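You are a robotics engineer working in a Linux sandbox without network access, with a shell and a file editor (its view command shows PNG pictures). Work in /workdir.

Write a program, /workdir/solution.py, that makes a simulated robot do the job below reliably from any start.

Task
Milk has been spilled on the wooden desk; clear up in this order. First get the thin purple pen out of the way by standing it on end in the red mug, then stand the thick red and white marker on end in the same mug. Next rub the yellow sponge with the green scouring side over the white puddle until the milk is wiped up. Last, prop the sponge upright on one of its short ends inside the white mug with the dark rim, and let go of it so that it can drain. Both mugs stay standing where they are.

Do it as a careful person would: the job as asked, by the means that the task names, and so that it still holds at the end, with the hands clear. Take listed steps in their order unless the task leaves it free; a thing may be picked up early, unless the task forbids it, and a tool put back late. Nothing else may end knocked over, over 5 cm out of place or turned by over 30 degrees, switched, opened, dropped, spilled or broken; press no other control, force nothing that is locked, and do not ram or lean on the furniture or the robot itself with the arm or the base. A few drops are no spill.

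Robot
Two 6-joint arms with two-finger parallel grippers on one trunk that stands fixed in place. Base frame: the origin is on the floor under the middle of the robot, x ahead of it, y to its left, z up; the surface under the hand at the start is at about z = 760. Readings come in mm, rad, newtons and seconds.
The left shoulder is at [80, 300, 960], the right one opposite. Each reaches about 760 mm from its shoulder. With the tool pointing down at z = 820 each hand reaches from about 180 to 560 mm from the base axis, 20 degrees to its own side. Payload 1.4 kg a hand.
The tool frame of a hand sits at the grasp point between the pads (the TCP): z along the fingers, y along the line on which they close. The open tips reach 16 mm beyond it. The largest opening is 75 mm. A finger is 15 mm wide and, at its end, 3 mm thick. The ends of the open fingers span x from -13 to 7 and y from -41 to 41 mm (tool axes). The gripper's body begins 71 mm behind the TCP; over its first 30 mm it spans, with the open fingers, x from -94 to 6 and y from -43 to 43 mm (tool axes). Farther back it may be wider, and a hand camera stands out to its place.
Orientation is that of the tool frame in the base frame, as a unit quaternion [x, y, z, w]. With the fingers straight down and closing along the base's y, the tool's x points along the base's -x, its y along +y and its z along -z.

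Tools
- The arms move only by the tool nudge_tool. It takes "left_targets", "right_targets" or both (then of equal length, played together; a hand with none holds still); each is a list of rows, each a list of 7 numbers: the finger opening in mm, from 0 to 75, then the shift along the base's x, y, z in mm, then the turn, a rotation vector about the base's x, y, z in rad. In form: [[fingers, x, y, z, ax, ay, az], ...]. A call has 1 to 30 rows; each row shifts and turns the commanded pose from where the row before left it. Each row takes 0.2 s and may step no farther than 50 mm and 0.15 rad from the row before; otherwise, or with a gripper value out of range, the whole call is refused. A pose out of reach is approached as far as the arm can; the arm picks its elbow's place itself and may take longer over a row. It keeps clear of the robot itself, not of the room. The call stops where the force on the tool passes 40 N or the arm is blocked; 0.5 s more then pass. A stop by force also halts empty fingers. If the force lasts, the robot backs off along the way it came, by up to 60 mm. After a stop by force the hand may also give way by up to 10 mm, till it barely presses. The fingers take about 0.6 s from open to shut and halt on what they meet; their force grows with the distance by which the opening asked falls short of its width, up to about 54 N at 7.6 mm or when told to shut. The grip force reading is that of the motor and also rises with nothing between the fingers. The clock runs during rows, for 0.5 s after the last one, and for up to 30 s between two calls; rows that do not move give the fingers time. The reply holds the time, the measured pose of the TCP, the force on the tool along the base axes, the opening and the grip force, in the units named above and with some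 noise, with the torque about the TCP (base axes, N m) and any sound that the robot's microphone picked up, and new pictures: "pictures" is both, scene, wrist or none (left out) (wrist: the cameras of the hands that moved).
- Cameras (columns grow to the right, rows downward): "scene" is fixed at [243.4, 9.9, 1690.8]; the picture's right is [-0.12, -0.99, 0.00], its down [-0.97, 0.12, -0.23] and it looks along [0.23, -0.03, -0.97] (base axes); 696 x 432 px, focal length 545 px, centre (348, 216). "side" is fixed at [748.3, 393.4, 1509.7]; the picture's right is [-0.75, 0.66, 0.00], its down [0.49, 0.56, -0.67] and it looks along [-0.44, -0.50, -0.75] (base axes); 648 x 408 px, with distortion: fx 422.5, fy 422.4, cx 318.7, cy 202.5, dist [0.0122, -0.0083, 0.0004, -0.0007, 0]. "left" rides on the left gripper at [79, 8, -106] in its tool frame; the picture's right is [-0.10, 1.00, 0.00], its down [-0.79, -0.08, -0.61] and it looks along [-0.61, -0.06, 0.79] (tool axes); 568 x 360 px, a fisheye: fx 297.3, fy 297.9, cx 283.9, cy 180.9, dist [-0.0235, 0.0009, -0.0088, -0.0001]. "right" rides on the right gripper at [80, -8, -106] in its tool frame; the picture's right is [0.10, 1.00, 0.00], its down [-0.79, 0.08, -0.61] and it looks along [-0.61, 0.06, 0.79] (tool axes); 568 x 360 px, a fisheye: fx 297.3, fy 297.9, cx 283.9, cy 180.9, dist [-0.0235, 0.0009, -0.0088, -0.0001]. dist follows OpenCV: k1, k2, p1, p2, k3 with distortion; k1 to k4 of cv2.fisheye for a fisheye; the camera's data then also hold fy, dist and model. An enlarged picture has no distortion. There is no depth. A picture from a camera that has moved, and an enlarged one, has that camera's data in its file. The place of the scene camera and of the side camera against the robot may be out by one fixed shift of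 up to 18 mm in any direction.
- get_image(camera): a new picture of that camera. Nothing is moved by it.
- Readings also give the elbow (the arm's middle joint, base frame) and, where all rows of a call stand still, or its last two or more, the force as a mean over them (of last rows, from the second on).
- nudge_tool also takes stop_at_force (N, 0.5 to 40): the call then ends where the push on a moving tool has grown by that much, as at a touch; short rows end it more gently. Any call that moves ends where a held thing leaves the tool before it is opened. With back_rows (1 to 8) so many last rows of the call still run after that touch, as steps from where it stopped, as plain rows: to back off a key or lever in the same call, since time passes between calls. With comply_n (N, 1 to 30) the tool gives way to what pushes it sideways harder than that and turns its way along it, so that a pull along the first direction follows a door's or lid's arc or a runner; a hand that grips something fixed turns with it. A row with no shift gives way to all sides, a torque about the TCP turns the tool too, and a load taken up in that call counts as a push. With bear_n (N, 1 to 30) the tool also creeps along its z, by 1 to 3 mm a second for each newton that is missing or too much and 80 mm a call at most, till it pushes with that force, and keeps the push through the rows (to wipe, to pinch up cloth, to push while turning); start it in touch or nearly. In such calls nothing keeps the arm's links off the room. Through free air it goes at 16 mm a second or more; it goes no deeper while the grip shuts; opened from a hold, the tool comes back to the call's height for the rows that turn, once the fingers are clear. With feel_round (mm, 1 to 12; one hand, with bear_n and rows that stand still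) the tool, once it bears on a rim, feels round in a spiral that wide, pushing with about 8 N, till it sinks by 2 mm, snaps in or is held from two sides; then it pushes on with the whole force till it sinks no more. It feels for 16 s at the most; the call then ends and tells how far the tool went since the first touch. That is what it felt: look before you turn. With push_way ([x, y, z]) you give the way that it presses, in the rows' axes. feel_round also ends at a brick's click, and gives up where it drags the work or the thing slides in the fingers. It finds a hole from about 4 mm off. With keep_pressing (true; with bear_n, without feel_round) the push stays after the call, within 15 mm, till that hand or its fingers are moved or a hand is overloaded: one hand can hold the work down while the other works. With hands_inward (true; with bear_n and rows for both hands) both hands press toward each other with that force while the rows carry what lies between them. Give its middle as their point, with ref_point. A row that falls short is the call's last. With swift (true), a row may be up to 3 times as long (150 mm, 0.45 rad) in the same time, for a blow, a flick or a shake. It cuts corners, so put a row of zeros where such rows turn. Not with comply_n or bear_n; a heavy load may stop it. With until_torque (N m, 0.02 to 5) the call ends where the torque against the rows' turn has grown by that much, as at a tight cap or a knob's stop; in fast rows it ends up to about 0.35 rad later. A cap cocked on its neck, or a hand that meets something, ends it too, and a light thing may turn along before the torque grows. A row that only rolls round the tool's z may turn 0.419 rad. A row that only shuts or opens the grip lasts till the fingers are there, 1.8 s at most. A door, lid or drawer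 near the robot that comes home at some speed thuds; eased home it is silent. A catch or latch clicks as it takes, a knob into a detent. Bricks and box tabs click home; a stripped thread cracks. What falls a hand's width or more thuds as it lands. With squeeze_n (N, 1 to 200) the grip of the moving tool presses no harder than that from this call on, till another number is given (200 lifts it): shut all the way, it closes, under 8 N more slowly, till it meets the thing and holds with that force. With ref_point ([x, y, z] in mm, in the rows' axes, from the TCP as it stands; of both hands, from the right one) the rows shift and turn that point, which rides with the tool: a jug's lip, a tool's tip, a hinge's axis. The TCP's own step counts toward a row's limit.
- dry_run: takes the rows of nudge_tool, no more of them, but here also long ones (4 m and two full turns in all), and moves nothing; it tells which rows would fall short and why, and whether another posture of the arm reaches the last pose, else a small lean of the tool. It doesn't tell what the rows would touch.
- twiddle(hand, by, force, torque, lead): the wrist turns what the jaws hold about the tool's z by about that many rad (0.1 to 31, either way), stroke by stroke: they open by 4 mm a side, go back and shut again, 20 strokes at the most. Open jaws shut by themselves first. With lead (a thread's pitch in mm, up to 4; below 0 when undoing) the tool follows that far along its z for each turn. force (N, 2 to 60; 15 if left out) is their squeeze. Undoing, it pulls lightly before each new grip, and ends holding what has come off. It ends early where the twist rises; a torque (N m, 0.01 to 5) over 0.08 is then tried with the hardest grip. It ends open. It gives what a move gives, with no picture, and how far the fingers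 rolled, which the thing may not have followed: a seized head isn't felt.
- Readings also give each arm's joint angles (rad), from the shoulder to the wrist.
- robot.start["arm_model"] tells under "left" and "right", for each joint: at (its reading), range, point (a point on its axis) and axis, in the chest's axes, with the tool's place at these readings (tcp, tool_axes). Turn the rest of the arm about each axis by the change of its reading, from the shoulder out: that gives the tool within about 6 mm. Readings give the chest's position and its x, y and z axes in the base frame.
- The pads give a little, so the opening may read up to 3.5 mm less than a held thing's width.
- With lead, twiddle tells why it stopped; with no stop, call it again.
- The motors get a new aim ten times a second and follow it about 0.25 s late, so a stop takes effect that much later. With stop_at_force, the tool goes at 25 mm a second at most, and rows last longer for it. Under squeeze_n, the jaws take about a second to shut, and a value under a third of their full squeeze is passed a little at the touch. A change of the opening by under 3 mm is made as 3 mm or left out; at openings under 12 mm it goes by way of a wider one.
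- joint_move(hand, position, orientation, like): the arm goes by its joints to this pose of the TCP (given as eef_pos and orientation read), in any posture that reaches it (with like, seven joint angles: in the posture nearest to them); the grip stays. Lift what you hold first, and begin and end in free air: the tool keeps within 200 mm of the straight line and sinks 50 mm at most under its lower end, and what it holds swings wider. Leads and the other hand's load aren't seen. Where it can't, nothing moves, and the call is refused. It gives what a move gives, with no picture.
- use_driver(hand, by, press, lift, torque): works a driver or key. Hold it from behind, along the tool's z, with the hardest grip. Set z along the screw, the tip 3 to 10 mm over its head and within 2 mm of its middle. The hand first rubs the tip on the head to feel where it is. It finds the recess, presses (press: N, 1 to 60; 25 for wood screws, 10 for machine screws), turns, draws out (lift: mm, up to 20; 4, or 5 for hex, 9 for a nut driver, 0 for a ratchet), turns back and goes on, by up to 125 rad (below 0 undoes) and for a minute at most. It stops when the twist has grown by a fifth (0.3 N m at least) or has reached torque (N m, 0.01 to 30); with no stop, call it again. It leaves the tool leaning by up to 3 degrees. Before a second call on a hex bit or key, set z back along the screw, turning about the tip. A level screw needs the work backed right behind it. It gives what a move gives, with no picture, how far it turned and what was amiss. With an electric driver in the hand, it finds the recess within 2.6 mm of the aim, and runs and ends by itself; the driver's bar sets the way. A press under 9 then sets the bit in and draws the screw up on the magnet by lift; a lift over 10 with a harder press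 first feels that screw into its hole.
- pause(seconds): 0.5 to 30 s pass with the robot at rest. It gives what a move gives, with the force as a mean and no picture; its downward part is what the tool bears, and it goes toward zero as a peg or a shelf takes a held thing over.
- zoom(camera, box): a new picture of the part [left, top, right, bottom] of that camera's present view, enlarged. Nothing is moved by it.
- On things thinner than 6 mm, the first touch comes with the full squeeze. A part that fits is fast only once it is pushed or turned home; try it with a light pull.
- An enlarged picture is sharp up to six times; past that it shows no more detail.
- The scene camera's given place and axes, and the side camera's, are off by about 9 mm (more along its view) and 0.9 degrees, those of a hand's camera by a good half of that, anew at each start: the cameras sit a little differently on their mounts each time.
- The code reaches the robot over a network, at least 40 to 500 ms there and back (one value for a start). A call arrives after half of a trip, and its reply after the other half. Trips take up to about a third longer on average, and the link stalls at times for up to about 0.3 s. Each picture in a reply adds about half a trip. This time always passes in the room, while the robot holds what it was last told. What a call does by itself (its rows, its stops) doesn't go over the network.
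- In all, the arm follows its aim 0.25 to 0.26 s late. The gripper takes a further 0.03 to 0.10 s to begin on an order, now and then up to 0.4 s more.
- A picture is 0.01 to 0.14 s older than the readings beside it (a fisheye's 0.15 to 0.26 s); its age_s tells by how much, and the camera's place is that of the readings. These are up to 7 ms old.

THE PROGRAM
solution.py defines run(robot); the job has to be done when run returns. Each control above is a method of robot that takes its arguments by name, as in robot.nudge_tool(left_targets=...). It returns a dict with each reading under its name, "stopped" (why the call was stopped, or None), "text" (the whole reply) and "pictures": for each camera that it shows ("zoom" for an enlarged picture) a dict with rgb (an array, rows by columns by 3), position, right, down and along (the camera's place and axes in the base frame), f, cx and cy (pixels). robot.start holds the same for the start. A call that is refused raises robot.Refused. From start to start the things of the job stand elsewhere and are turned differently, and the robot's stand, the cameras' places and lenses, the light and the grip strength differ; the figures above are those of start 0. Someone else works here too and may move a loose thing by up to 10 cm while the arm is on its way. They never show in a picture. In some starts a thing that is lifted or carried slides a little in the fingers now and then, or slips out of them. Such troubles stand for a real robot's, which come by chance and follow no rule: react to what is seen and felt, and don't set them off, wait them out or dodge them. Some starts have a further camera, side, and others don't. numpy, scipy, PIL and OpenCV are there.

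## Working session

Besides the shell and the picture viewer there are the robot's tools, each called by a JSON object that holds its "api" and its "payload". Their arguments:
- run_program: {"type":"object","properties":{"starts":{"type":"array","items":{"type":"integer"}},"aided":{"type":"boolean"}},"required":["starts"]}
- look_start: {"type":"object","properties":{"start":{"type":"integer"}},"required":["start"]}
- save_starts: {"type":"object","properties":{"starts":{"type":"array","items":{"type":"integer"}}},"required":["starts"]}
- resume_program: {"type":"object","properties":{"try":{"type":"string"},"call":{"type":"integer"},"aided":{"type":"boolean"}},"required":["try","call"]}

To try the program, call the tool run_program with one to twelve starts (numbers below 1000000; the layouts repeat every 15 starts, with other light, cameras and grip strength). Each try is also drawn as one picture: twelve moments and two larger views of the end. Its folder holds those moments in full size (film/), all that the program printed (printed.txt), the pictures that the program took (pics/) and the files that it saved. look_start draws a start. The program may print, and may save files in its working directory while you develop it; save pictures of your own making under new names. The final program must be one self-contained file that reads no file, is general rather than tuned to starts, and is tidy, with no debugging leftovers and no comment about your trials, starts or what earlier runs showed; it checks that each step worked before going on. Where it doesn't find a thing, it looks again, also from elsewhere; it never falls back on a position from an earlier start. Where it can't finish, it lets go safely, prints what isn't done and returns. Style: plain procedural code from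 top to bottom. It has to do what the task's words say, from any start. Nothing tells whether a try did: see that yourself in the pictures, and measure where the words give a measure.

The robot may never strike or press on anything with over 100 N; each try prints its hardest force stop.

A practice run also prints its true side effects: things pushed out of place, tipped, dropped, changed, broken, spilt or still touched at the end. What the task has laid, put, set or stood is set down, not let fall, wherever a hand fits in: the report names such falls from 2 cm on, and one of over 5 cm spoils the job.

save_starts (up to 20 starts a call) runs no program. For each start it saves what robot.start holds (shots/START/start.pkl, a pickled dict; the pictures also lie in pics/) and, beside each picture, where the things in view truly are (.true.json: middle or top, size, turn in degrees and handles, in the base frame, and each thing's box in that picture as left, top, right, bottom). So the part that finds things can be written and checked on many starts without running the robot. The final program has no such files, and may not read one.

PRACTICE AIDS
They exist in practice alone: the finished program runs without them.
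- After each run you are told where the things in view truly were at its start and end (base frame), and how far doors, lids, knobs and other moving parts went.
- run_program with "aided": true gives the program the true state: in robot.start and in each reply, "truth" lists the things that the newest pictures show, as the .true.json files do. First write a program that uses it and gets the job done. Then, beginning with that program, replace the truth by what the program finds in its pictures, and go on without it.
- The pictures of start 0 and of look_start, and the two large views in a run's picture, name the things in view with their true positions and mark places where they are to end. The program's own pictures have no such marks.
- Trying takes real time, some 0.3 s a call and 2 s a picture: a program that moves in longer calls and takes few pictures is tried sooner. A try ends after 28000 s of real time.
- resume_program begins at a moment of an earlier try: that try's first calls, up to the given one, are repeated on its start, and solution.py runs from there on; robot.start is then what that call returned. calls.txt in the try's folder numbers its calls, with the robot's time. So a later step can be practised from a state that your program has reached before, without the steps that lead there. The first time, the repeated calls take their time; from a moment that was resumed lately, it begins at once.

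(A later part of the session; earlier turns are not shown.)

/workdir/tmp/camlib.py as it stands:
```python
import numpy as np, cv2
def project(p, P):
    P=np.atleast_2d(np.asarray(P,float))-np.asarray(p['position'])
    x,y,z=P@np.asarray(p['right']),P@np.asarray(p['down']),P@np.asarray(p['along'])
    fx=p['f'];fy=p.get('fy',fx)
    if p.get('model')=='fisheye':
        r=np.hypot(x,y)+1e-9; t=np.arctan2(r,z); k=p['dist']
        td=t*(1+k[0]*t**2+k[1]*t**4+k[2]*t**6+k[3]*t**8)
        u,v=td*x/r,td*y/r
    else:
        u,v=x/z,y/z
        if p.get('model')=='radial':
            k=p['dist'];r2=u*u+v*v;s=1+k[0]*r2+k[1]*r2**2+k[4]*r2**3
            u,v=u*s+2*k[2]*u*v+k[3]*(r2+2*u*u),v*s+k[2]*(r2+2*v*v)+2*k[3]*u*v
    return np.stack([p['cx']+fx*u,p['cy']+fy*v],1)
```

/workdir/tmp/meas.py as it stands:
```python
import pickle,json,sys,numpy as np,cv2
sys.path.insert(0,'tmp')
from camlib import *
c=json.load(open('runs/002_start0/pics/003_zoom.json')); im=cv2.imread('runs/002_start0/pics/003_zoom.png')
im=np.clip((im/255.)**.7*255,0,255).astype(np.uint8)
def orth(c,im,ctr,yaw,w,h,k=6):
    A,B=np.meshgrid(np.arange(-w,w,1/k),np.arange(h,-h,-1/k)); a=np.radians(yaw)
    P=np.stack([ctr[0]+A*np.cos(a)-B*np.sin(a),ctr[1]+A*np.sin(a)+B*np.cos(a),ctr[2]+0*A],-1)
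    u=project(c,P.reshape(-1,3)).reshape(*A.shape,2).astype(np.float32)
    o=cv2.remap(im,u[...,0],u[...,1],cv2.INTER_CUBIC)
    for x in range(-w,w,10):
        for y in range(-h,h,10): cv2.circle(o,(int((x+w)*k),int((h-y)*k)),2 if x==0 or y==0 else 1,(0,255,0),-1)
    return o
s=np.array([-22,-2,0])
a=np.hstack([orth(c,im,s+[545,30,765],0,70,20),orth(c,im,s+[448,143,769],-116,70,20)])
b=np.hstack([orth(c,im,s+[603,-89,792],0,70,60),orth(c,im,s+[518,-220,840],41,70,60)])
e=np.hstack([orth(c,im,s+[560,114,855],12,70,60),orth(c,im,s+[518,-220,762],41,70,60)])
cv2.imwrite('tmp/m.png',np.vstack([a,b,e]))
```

View /workdir/tmp/m.png

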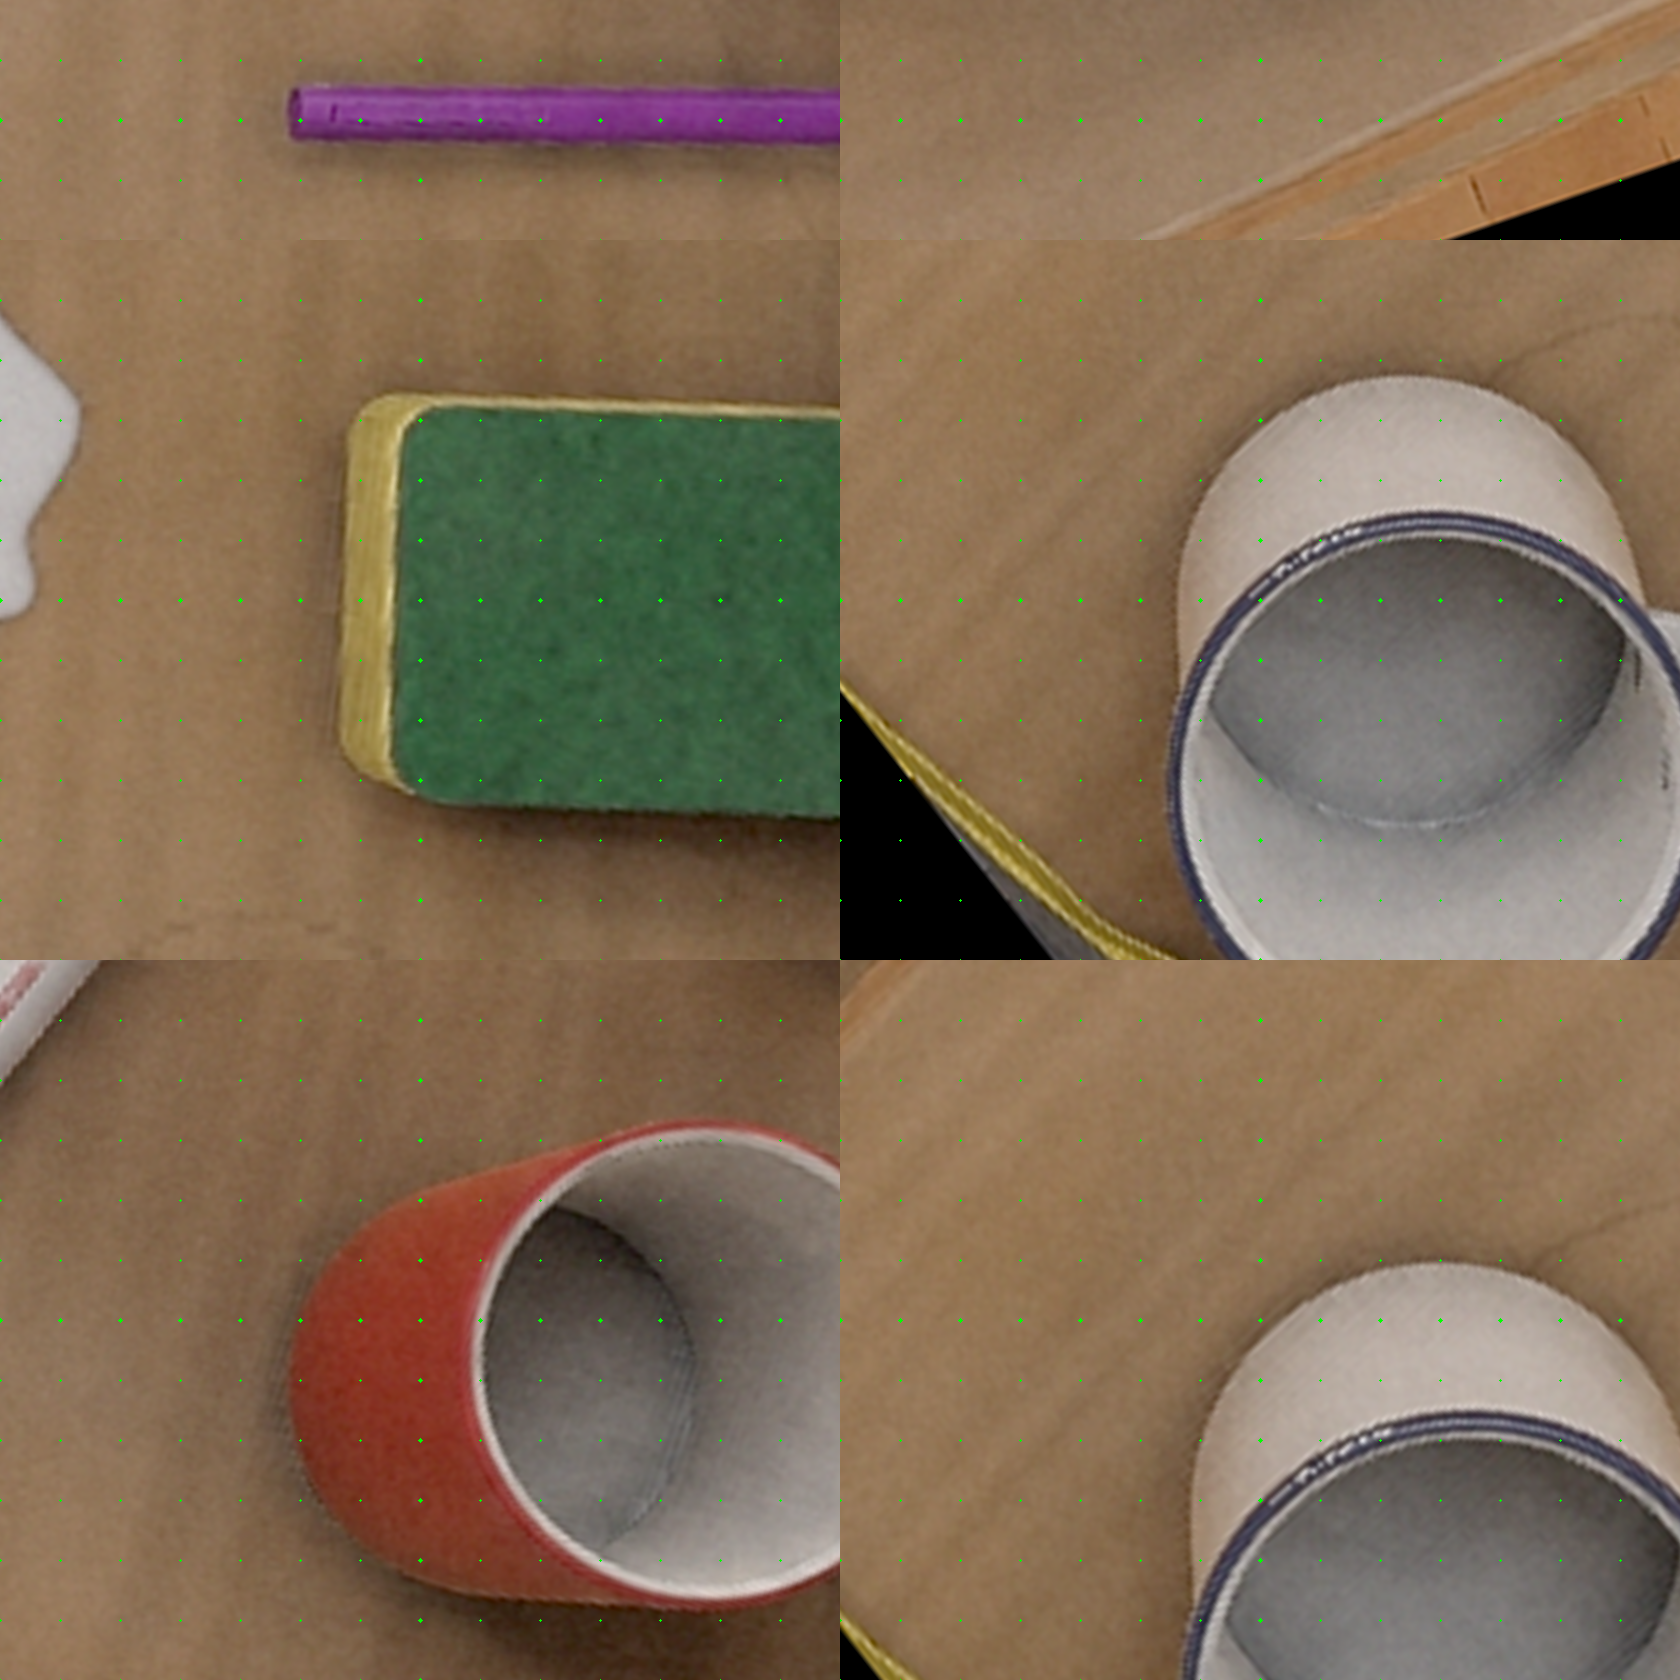

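```bash
cd /workdir; sed -i 's/s=np.array(\[-22,-2,0\])/s=np.array([22,0,18])/' tmp/meas.py; python3 tmp/meas.py
```

```text
(no output)
```

View /workdir/tmp/m.png

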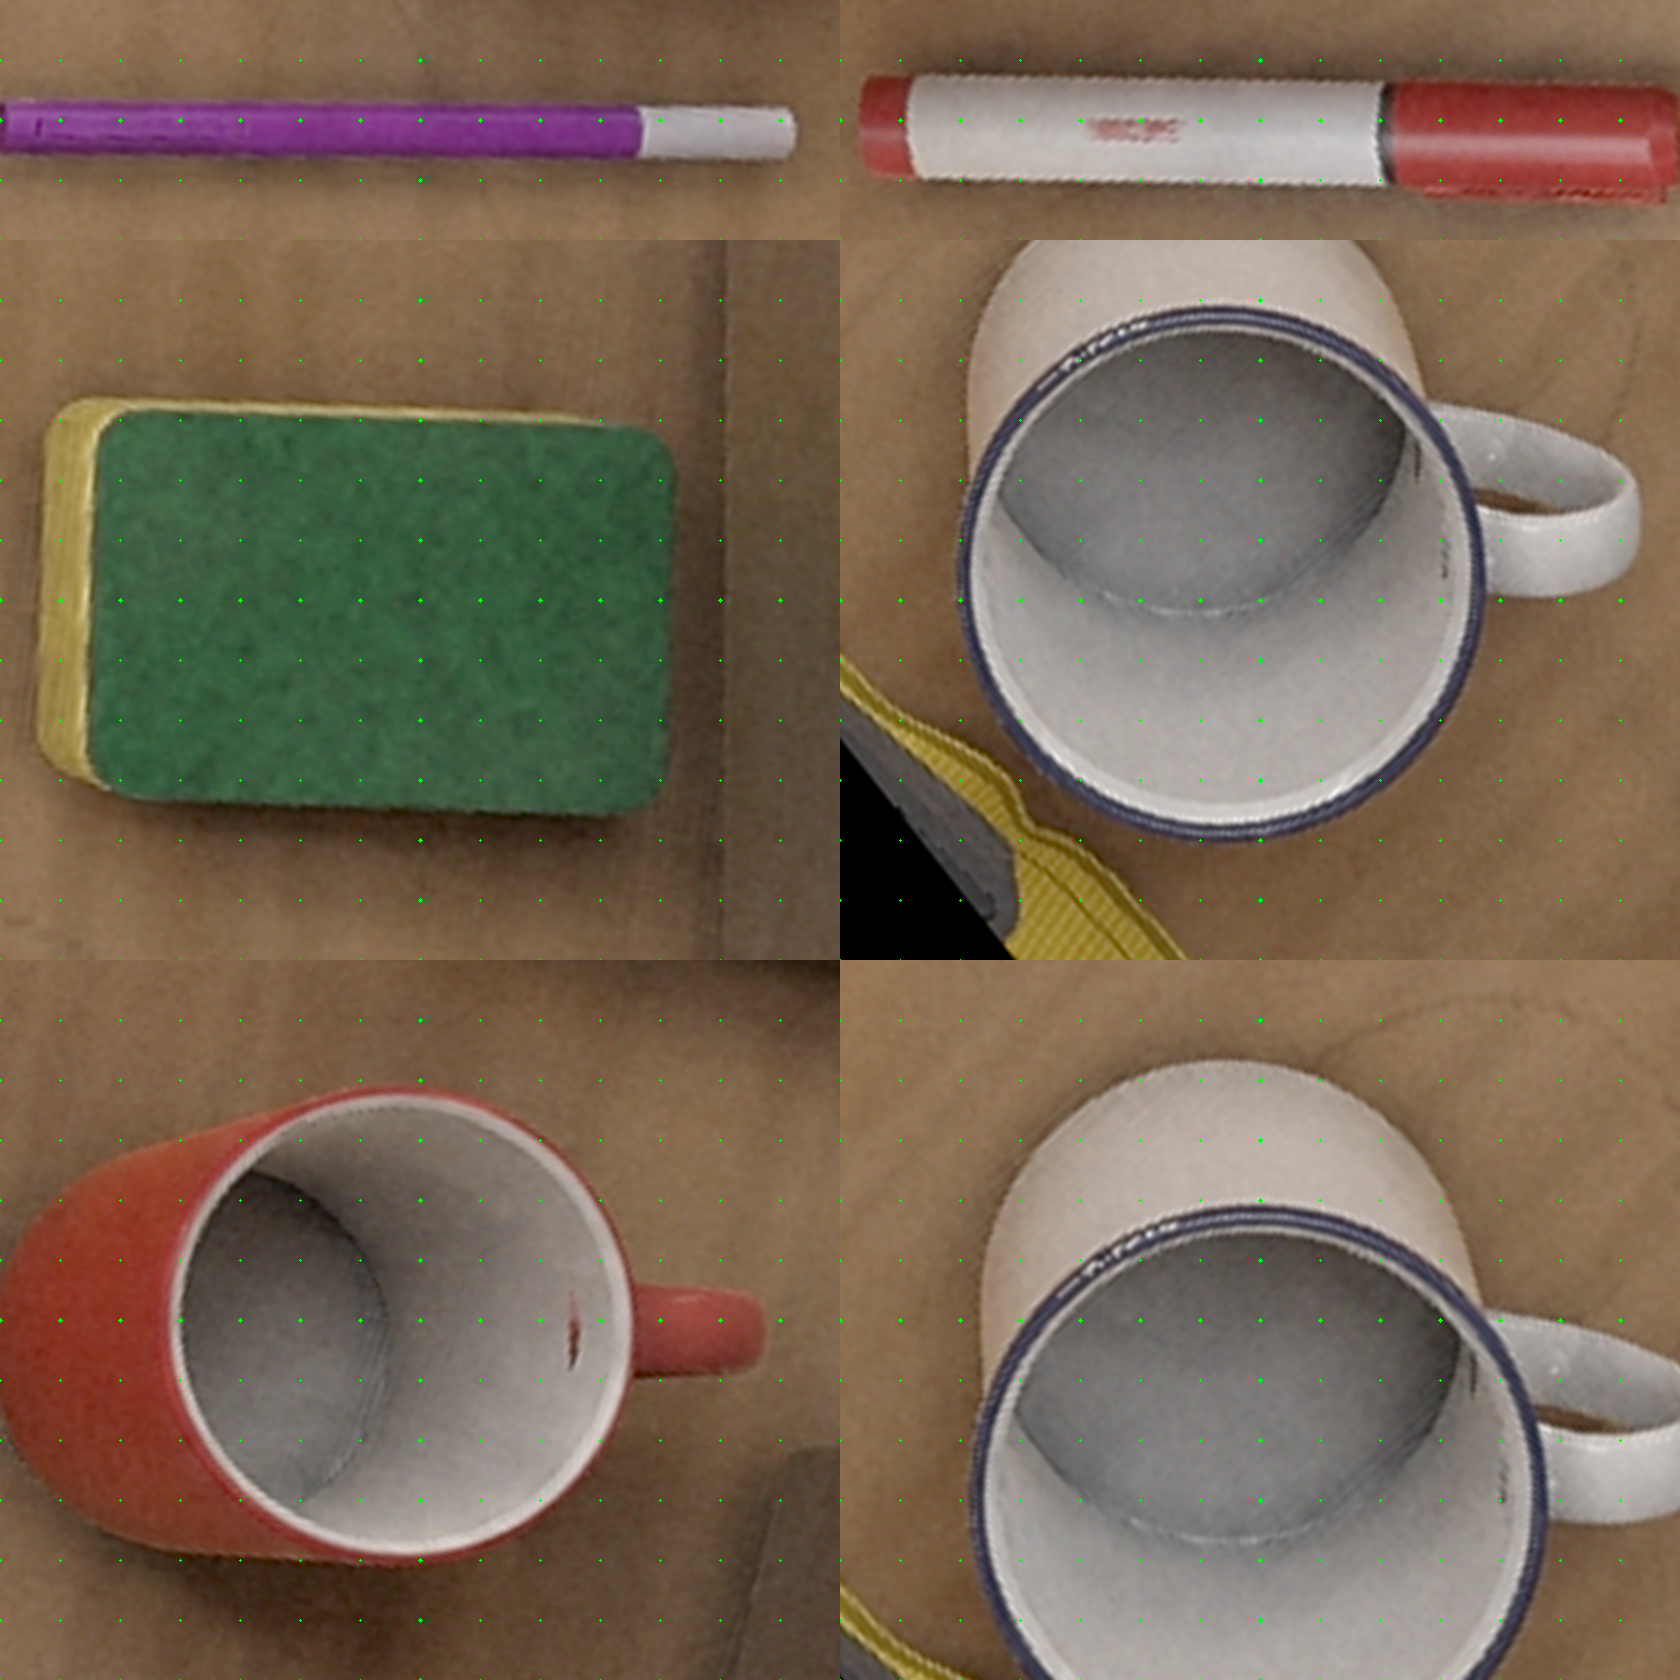

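```bash
cd /workdir; ls; ls tmp runs; cat tmp/kin.py; cat tmp/camlib.py; cat tmp/base.py; nproc; free -g
```

```text
pics
runs
shots
solution.py
start0
tmp
runs:
002_start0
003_start0
004_start0
004_start3
005_start0
005_start1

tmp:
base.py
camlib.py
cols.py
exp1.py
exp2.py
grid.py
head.py
kin.py
kin0.py
lm.py
m.png
m1.png
meas.py
mont.py
ov.png
ov.py
sheet.py
sheet0.png
sheet1.png
sheet2.png
sheet3.png
sysid.py
import numpy as np
from scipy.spatial.transform import Rotation as Rot
SIDE={'left':1,'right':-1}
LIM=np.array([[-2.58309,3.01942],[-1.53589,2.05949],[0.03491,3.05433],[-1.53589,1.53589],[0.03491,3.10669],[-2.05949,2.05949]])
WR=np.array([44.,0,166.3])
def rot(v): return Rot.from_rotvec(v).as_matrix()
X,Y,Z=np.eye(3)
DOWN=np.diag([-1.,1,-1])
def fk(h,q):
    s=SIDE[h]; R=rot(-s*q[0]*Z); p=np.array([60.,300*s,960])+R@[20,0,0]
    R=R@rot(q[1]*Y); p=p+R@[0,0,264]
    R=R@rot((q[2]-np.pi/2)*Y); p=p+R@[245,0,60]
    R=R@rot((q[3]-np.pi/2)*Y); p=p+R@[0,0,-74]
    R=R@rot(s*(q[4]-np.pi/2)*X)@rot(s*q[5]*Z)@DOWN
    return p+R@WR,R
def ik(h,p,R):
    s=SIDE[h]; w=np.asarray(p)-R@WR-[60,300*s,960]
    yaw=np.arctan2(w[1],w[0]); L=rot(-yaw*Z)@R; z=L[:,2]
    pitch=np.arctan2(-z[2],z[0])
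    r=np.hypot(w[0],w[1])-20-74*np.cos(pitch); zz=w[2]+74*np.sin(pitch)
    l2=np.hypot(245,60); c=(r*r+zz*zz-264**2-l2**2)/(2*264*l2)
    if abs(c)>1: return None
    e=np.arccos(c); q2=np.arctan2(r,zz)-np.arctan2(l2*np.sin(e),264+l2*np.cos(e))
    q4=e+np.arctan2(60,245); q5=pitch-(q2+q4-np.pi/2)
    M=rot(-(pitch-np.pi/2)*Y)@L@DOWN
    a=np.arctan2(-M[1,2],M[2,2]); b=np.arctan2(-M[0,1],M[0,0])
    return np.array([-s*yaw,q2,q4,q5,s*a+np.pi/2,s*b])
def margin(q):
    return -9 if q is None else min((q-LIM[:,0]).min(),(LIM[:,1]-q).min())
def pose(az,lean):
    # tool -x heads to azimuth az; lean>0: fingers point towards az
    return rot(az*Z)@rot(-lean*Y)@DOWN
if __name__=='__main__':
    np.set_printoptions(precision=3,suppress=True)
    for h in SIDE:
        q=np.array([.3,.6,1.2,.9,1.1,.7]); print(ik(h,*fk(h,q)))
    print(fk('left',[0.377, 0.59,1.073, 1.449, 1.581, 0.375])[0], fk('left',[0.045, 0.454, 1.267, 1.41, 1.649, 0.038]))
    def rng(h,p,lean):
        return ''.join('#' if (m:=margin(ik(h,p,pose(np.radians(a),np.radians(lean)))))>.12 else '+' if m>0.03 else '.' for a in range(-180,180,5))
    print(' '*37+''.join(f'{a:<6d}' for a in range(-180,180,30)))
    for name,hs,ps,leans in (('redplace',SIDE,[(562,114,890),(530,20,890),(580,20,890),(505,143,890)],(-35,-45,-60,-75)),
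        ('spplace',['right'],[(518,-220,865),(510,-327,865),(583,-219,865),(446,-218,865)],(-45,-60,-75)),
        ('pick',SIDE,[(490,30,775),(430,-60,775)],(0,15,30)),('sppick',['right'],[(570,-89,780),(603,-89,780),(520,-60,780)],(0,15,30))):
        for h in hs:
            for p in ps:
                for l in leans: print(f'{name:9s}{h:6s}{str(p):17s}{l:4d}',rng(h,np.array(p,float),l))
import numpy as np, cv2
def project(p, P):
    P=np.atleast_2d(np.asarray(P,float))-np.asarray(p['position'])
    x,y,z=P@np.asarray(p['right']),P@np.asarray(p['down']),P@np.asarray(p['along'])
    fx=p['f'];fy=p.get('fy',fx)
    if p.get('model')=='fisheye':
        r=np.hypot(x,y)+1e-9; t=np.arctan2(r,z); k=p['dist']
        td=t*(1+k[0]*t**2+k[1]*t**4+k[2]*t**6+k[3]*t**8)
        u,v=td*x/r,td*y/r
    else:
        u,v=x/z,y/z
        if p.get('model')=='radial':
            k=p['dist'];r2=u*u+v*v;s=1+k[0]*r2+k[1]*r2**2+k[4]*r2**3
            u,v=u*s+2*k[2]*u*v+k[3]*(r2+2*u*u),v*s+k[2]*(r2+2*v*v)+2*k[3]*u*v
    return np.stack([p['cx']+fx*u,p['cy']+fy*v],1)
import pickle,time
S={}
def keep(r):
    S['now']=r; return r
def cur(h):
    r=S['now']; return np.array(r[h+'_eef_pos'],float),Rot.from_quat(r[h+'_orientation']).as_matrix()
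def joints(h): return np.delete(S['now'][h+'_joint angles'],2)
def rows_of(path,o):
    return [[float(o),*(b[0]-a[0]).tolist(),*Rot.from_matrix(b[1]@a[1].T).as_rotvec().tolist()] for a,b in zip(path,path[1:])]
def play(robot,h,rows,**kw):
    for i in range(0,len(rows),30):
        k=kw if i+30>=len(rows) else {a:b for a,b in kw.items() if a!='pictures'}
        r=keep(robot.nudge_tool(**{h+'_targets':rows[i:i+30]},**k))
        if r['stopped']: print('STOP',r['stopped']); break
    return r
def jpath(h,q0,q1,step=45,turn=.14):
    n=1
    while True:
        path=[fk(h,q0+(q1-q0)*t) for t in np.linspace(0,1,n+1)]
        rows=np.array(rows_of(path,0))
        k=max(np.linalg.norm(rows[:,1:4],axis=1).max()/step,np.linalg.norm(rows[:,4:],axis=1).max()/turn)
        if k<=1: return path
        n=max(n+1,int(n*k))
def go(robot,h,p,R,o,**kw):
    q=ik(h,p,R); assert margin(q)>0,(p,q)
    r=play(robot,h,rows_of(jpath(h,joints(h),q),o),**kw); show('go',h,p,R); return r
def line(robot,h,p,R,o,step=45,turn=.14,**kw):
    p0,R0=cur(h); w=Rot.from_matrix(R@R0.T).as_rotvec(); d=np.array(p)-p0
    n=max(1,int(np.ceil(max(np.linalg.norm(d)/step,np.linalg.norm(w)/turn))))
    r=play(robot,h,[[float(o),*(d/n).tolist(),*(w/n).tolist()]]*n,**kw); show('line',h,p,R); return r
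def show(tag,h,p=None,R=None):
    r=S['now'];p0,R0=cur(h)
    e='' if p is None else f"err {np.round(p0-p,1)} {np.round(np.degrees(Rot.from_matrix(R0@R.T).as_rotvec()),1)}"
    print(tag,h,r['time'],r['stopped'],p0,e,'F',r[h+'_contact_force'],'o',r[h+'_opening'],r[h+'_grip_force'],'q',np.round(joints(h),2))
LOG=[]
def log(tag,r):
    LOG.append((tag,r)); pickle.dump(LOG,open('log.pkl','wb'))
def zoom_at(robot,cam,P,half,tag):
    c=robot.start['pictures'][cam] if cam in('scene','side') else None
    u,v=project(c,P)[0]; H,W=c['rgb'].shape[:2]; k=half*c['f']/np.linalg.norm(P-c['position'])
    box=[int(max(0,u-k*1.3)),int(max(0,v-k)),int(min(W,u+k*1.3)),int(min(H,v+k))]
    r=robot.zoom(camera=cam,box=box); log(tag,{**S['now'],'pictures':r['pictures']}); return r
2
               total        used        free      shared  buff/cache   available
Mem:               3           0           3           0           0           3
Swap:              0           0           0
```

```bash
cd /workdir; cat tmp/exp1.py; cat tmp/cols.py; cat tmp/lm.py; cat tmp/mont.py; cat tmp/exp2.py
```

```text
def truth(r,name):
    t=r.get('truth'); t=t['things'] if isinstance(t,dict) and 'things' in t else t
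    for th in t or []:
        if th['name']==name: S[name]=th
    return S.get(name)
def upd(r):
    for n in ('pen','marker pen','mug','enamel mug','sponge'): truth(r,n)
def snap(robot,h,tag):
    r=robot.get_image(camera=h); log(tag,{**S['now'],**r}); upd(r); return r
def park(robot):
    ps={h:jpath(h,joints(h),ik(h,np.array([290.,SIDE[h]*350,960]),pose(SIDE[h]*.2,0))) for h in SIDE}
    n=max(len(v) for v in ps.values()); kw={}
    for h in SIDE:
        rows=rows_of(ps[h],75); kw[h+'_targets']=rows+[[75,0,0,0,0,0,0]]*(n-1-len(rows))
    keep(robot.nudge_tool(**kw)); show('park','left'); show('park','right')
def axis_of(th):
    a=np.radians(th['yaw']); return np.array(th['centre'])-(th['size'][0]-th['size'][1])/2*np.array([np.cos(a),np.sin(a),0])
def rod(robot,name,offset):
    h='left'; th=S[name]; L=th['size'][0]; lam=np.radians(35); best=None
    for az in (np.radians(th['yaw']),np.radians(th['yaw'])+np.pi):
        d=np.array([np.cos(az),np.sin(az),0]); tip=np.array(th['centre'])-d*(L/2-16); tip[2]=760
        R=pose(az,lam); p=tip-R@[6,0,16]; m=margin(ik(h,p,R))+.1*d[0]
        if best is None or m>best[0]: best=(m,p,R,d)
    m,p,R,d=best; print('pick',m,p,d)
    go(robot,h,p+[0,0,130],R,75); snap(robot,h,name+' high')
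    line(robot,h,p+[0,0,60],R,45); snap(robot,h,name+' mid')
    line(robot,h,p+[0,0,22],R,45); snap(robot,h,name+' low')
    if name=='pen':
        for i in range(8):
            play(robot,h,[[45,0,0,-4,0,0,0]]); show('down',h,p,R)
        play(robot,h,[[45,0,0,4,0,0,0]]); show('up',h,p,R)
    else:
        r=play(robot,h,[[45,0,0,0,0,0,0]]*12,bear_n=4,push_way=[0,0,-1]); show('bear',h,p,R); print(r['text'])
    snap(robot,h,name+' touch')
    play(robot,h,[[0,0,0,0,0,0,0]],squeeze_n=25); show('shut',h,p,R); snap(robot,h,name+' shut')
    line(robot,h,p+[0,0,130],R,0,step=30); snap(robot,h,name+' lifted'); print(S[name])
    dt=R.T@d; bottom=R.T@(np.array(th['centre'])+d*L/2-p); print('in hand',dt,bottom)
    c=axis_of(S['mug']); c[2]=770; best=None
    for az in np.radians(np.arange(-180,180,5)):
      for tilt in (0,5,10):
        Rp=pose(az,lam-np.pi/2+np.radians(tilt)); o=offset*Rp[:,1]
        m=min(margin(ik(h,c+o-Rp@bottom+[0,0,dz],Rp)) for dz in (0,60,125))-tilt*.005
        if best is None or m>best[0]: best=(m,Rp,c+o-Rp@bottom,np.degrees(az),tilt)
    m,Rp,pp,az,tilt=best; print('place',m,pp,az,tilt)
    line(robot,h,p+[0,0,200],R,0)
    go(robot,h,pp+[0,0,125],Rp,0); line(robot,h,pp+[0,0,110],Rp,0); snap(robot,h,name+' over'); print(S[name])
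    zoom_at(robot,'scene',c+[0,0,120],130,name+' over scene')
    if 'side' in robot.start['pictures']: zoom_at(robot,'side',c+[0,0,120],130,name+' over side')
    line(robot,h,pp+[0,0,60],Rp,0,step=15); snap(robot,h,name+' in'); print(S[name])
    line(robot,h,pp+[0,0,2],Rp,0,step=10); snap(robot,h,name+' down'); print(S[name])
    play(robot,h,[[45,0,0,0,0,0,0]]*2); snap(robot,h,name+' open'); print(S[name])
    line(robot,h,pp+[0,0,70],Rp,75,step=20); snap(robot,h,name+' left'); print(S[name])
    line(robot,h,pp+[0,0,125],Rp,75)
def run(robot):
    keep(robot.start); print(type(robot.start['truth'])); upd(robot.start); log('start',robot.start)
    park(robot); r=snap(robot,'scene','scene')
    zoom_at(robot,'scene',np.array([520.,-20,780]),240,'scene zoom')
    rod(robot,'pen',0)
    rod(robot,'marker pen',15)
    park(robot); zoom_at(robot,'scene',np.array([520.,-20,780]),240,'scene zoom end')
import pickle,json,sys,numpy as np,cv2
sys.path.insert(0,'tmp')
from camlib import *
def classes(rgb):
    im=cv2.GaussianBlur(rgb.astype(np.float32),(0,0),.8)
    r,g,b=im[...,0],im[...,1],im[...,2]; top=im.max(2)+12
    ramp=lambda v,a,c: np.clip((v-a)/(c-a),0,1)
    return dict(purple=ramp((np.minimum(r,b)-g)/top,0.0,.25),
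      red=ramp((r-g-1.3*np.abs(g-b))/top,.1,.45),
      green=ramp((g-np.maximum(r,b))/top,-.05,.25),
      yellow=ramp((g-b-2*np.abs(r-g))/top,0,.2),
      pale=ramp((im.max(2)-im.min(2))/top,.36,.14))
def vis(rgb):
    c=classes(rgb); o=np.zeros(rgb.shape,np.float32)
    for k,col in dict(purple=(255,0,255),red=(0,0,255),green=(0,255,0),yellow=(0,255,255)).items(): o+=c[k][...,None]*col
    o+=(c['pale']*np.clip(rgb.mean(2)/150,0,1))[...,None]*200
    return np.clip(o,0,255).astype(np.uint8)
if __name__=='__main__':
    ims=[]
    for s in (0,1,2,6,7,8,11,13,16):
        d=pickle.load(open(f'shots/{s}/start.pkl','rb')); ims.append(cv2.resize(vis(d['pictures']['scene']['rgb']),(568,360)))
    L=pickle.load(open('runs/004_start0/log.pkl','rb'))+pickle.load(open('runs/004_start3/log.pkl','rb'))
    for i in (5,15,18,25,35,47): ims.append(vis(list(L[i][1]['pictures'].values())[0]['rgb']))
    cv2.imwrite('tmp/m.png',np.vstack([np.hstack(ims[i:i+3]) for i in range(0,15,3)]))
import sys,cv2,numpy as np,pickle
# lm.py run cols H [from to]
L=pickle.load(open(f'runs/{sys.argv[1]}/log.pkl','rb'));cols,H=int(sys.argv[2]),int(sys.argv[3])
idx=eval('list(np.r_['+sys.argv[4]+'])') if len(sys.argv)>4 else range(len(L))
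ims=[]
for i in idx:
    if i>=len(L): continue
    tag,r=L[i]
    if tag=='start' or not r.get('pictures'): continue
    im=list(r['pictures'].values())[0]['rgb'][:,:,::-1];s=H/im.shape[0];im=cv2.resize(im,None,fx=s,fy=s,interpolation=cv2.INTER_AREA if s<1 else cv2.INTER_CUBIC)[:H].copy()
    cv2.putText(im,f'{i} {tag}',(4,H-6),0,.5,(0,255,0),1);ims.append(im)
W=int(H*1.62)
ims=[np.pad(i[:,:W],((0,H-i.shape[0]),(0,max(0,W-i.shape[1])),(0,0))) for i in ims]
while len(ims)%cols: ims.append(np.zeros_like(ims[0]))
cv2.imwrite('tmp/m.png',np.vstack([np.hstack(ims[i:i+cols]) for i in range(0,len(ims),cols)]))
import sys,cv2,numpy as np
# mont.py out cols height files...
out,cols,H=sys.argv[1],int(sys.argv[2]),int(sys.argv[3]);fs=sys.argv[4:]
ims=[]
for f in fs:
    im=cv2.imread(f);s=H/im.shape[0];im=cv2.resize(im,None,fx=s,fy=s,interpolation=cv2.INTER_AREA if s<1 else cv2.INTER_CUBIC)[:H]
    cv2.putText(im,f.split('/')[-1][:-4],(4,H-6),0,.5,(0,255,0),1);ims.append(im)
W=max(i.shape[1] for i in ims)
ims=[np.pad(i,((0,H-i.shape[0]),(0,W-i.shape[1]),(0,0))) for i in ims]
while len(ims)%cols: ims.append(np.zeros_like(ims[0]))
cv2.imwrite(out,np.vstack([np.hstack(ims[i:i+cols]) for i in range(0,len(ims),cols)]))
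def run(robot):
    keep(robot.start); rng=np.random.default_rng(1); D=[]
    C={h:cur(h) for h in SIDE}
    def move(goal,n,tag):
        kw={}
        for h in SIDE:
            q0=ik(h,*C[h]); q1=ik(h,*goal[h]); t=np.linspace(0,1,n+1); t=.5*t+.5*(3*t*t-2*t**3) if tag!='slow' else t
            kw[h+'_targets']=rows_of([fk(h,q0+(q1-q0)*s) for s in t],75)
        r=keep(robot.nudge_tool(**kw))
        for h in SIDE: C[h]=goal[h]
        D.append((tag,n,{h:(ik(h,*C[h]),joints(h),C[h][0],cur(h)[0],r[h+'_contact_force'],r[h+'_torque']) for h in SIDE},r['time'],r['stopped']))
    move({h:(C[h][0]+[0,0,90],C[h][1]) for h in SIDE},4,'big')
    B={'left':(np.array([545.,125,960]),pose(np.radians(95),np.radians(-55))),'right':(np.array([518.,-220,950]),pose(np.radians(-95),np.radians(-55)))}
    for phase in range(2):
        move(B,26,'big')
        for i in range(22):
            amp=[30,6,3,15,6][i%5]
            goal={}
            for h in SIDE:
                c=B[h][0] if i%5==0 else C[h][0]
                goal[h]=(c+rng.uniform(-1,1,3)*amp*[.6,1,1],rot(rng.uniform(-1,1,3)*amp*.002)@B[h][1])
            move(goal,[3,1,1,3,3][i%5] if i%2 else [6,2,2,2,1][i%5],'eased' if i%3 else 'slow')
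        B={'left':(np.array([440.,200,900]),pose(np.radians(20),np.radians(35))),'right':(np.array([520.,-80,900]),pose(np.radians(0),np.radians(35)))}
    pickle.dump(D,open('sysid.pkl','wb'))
```

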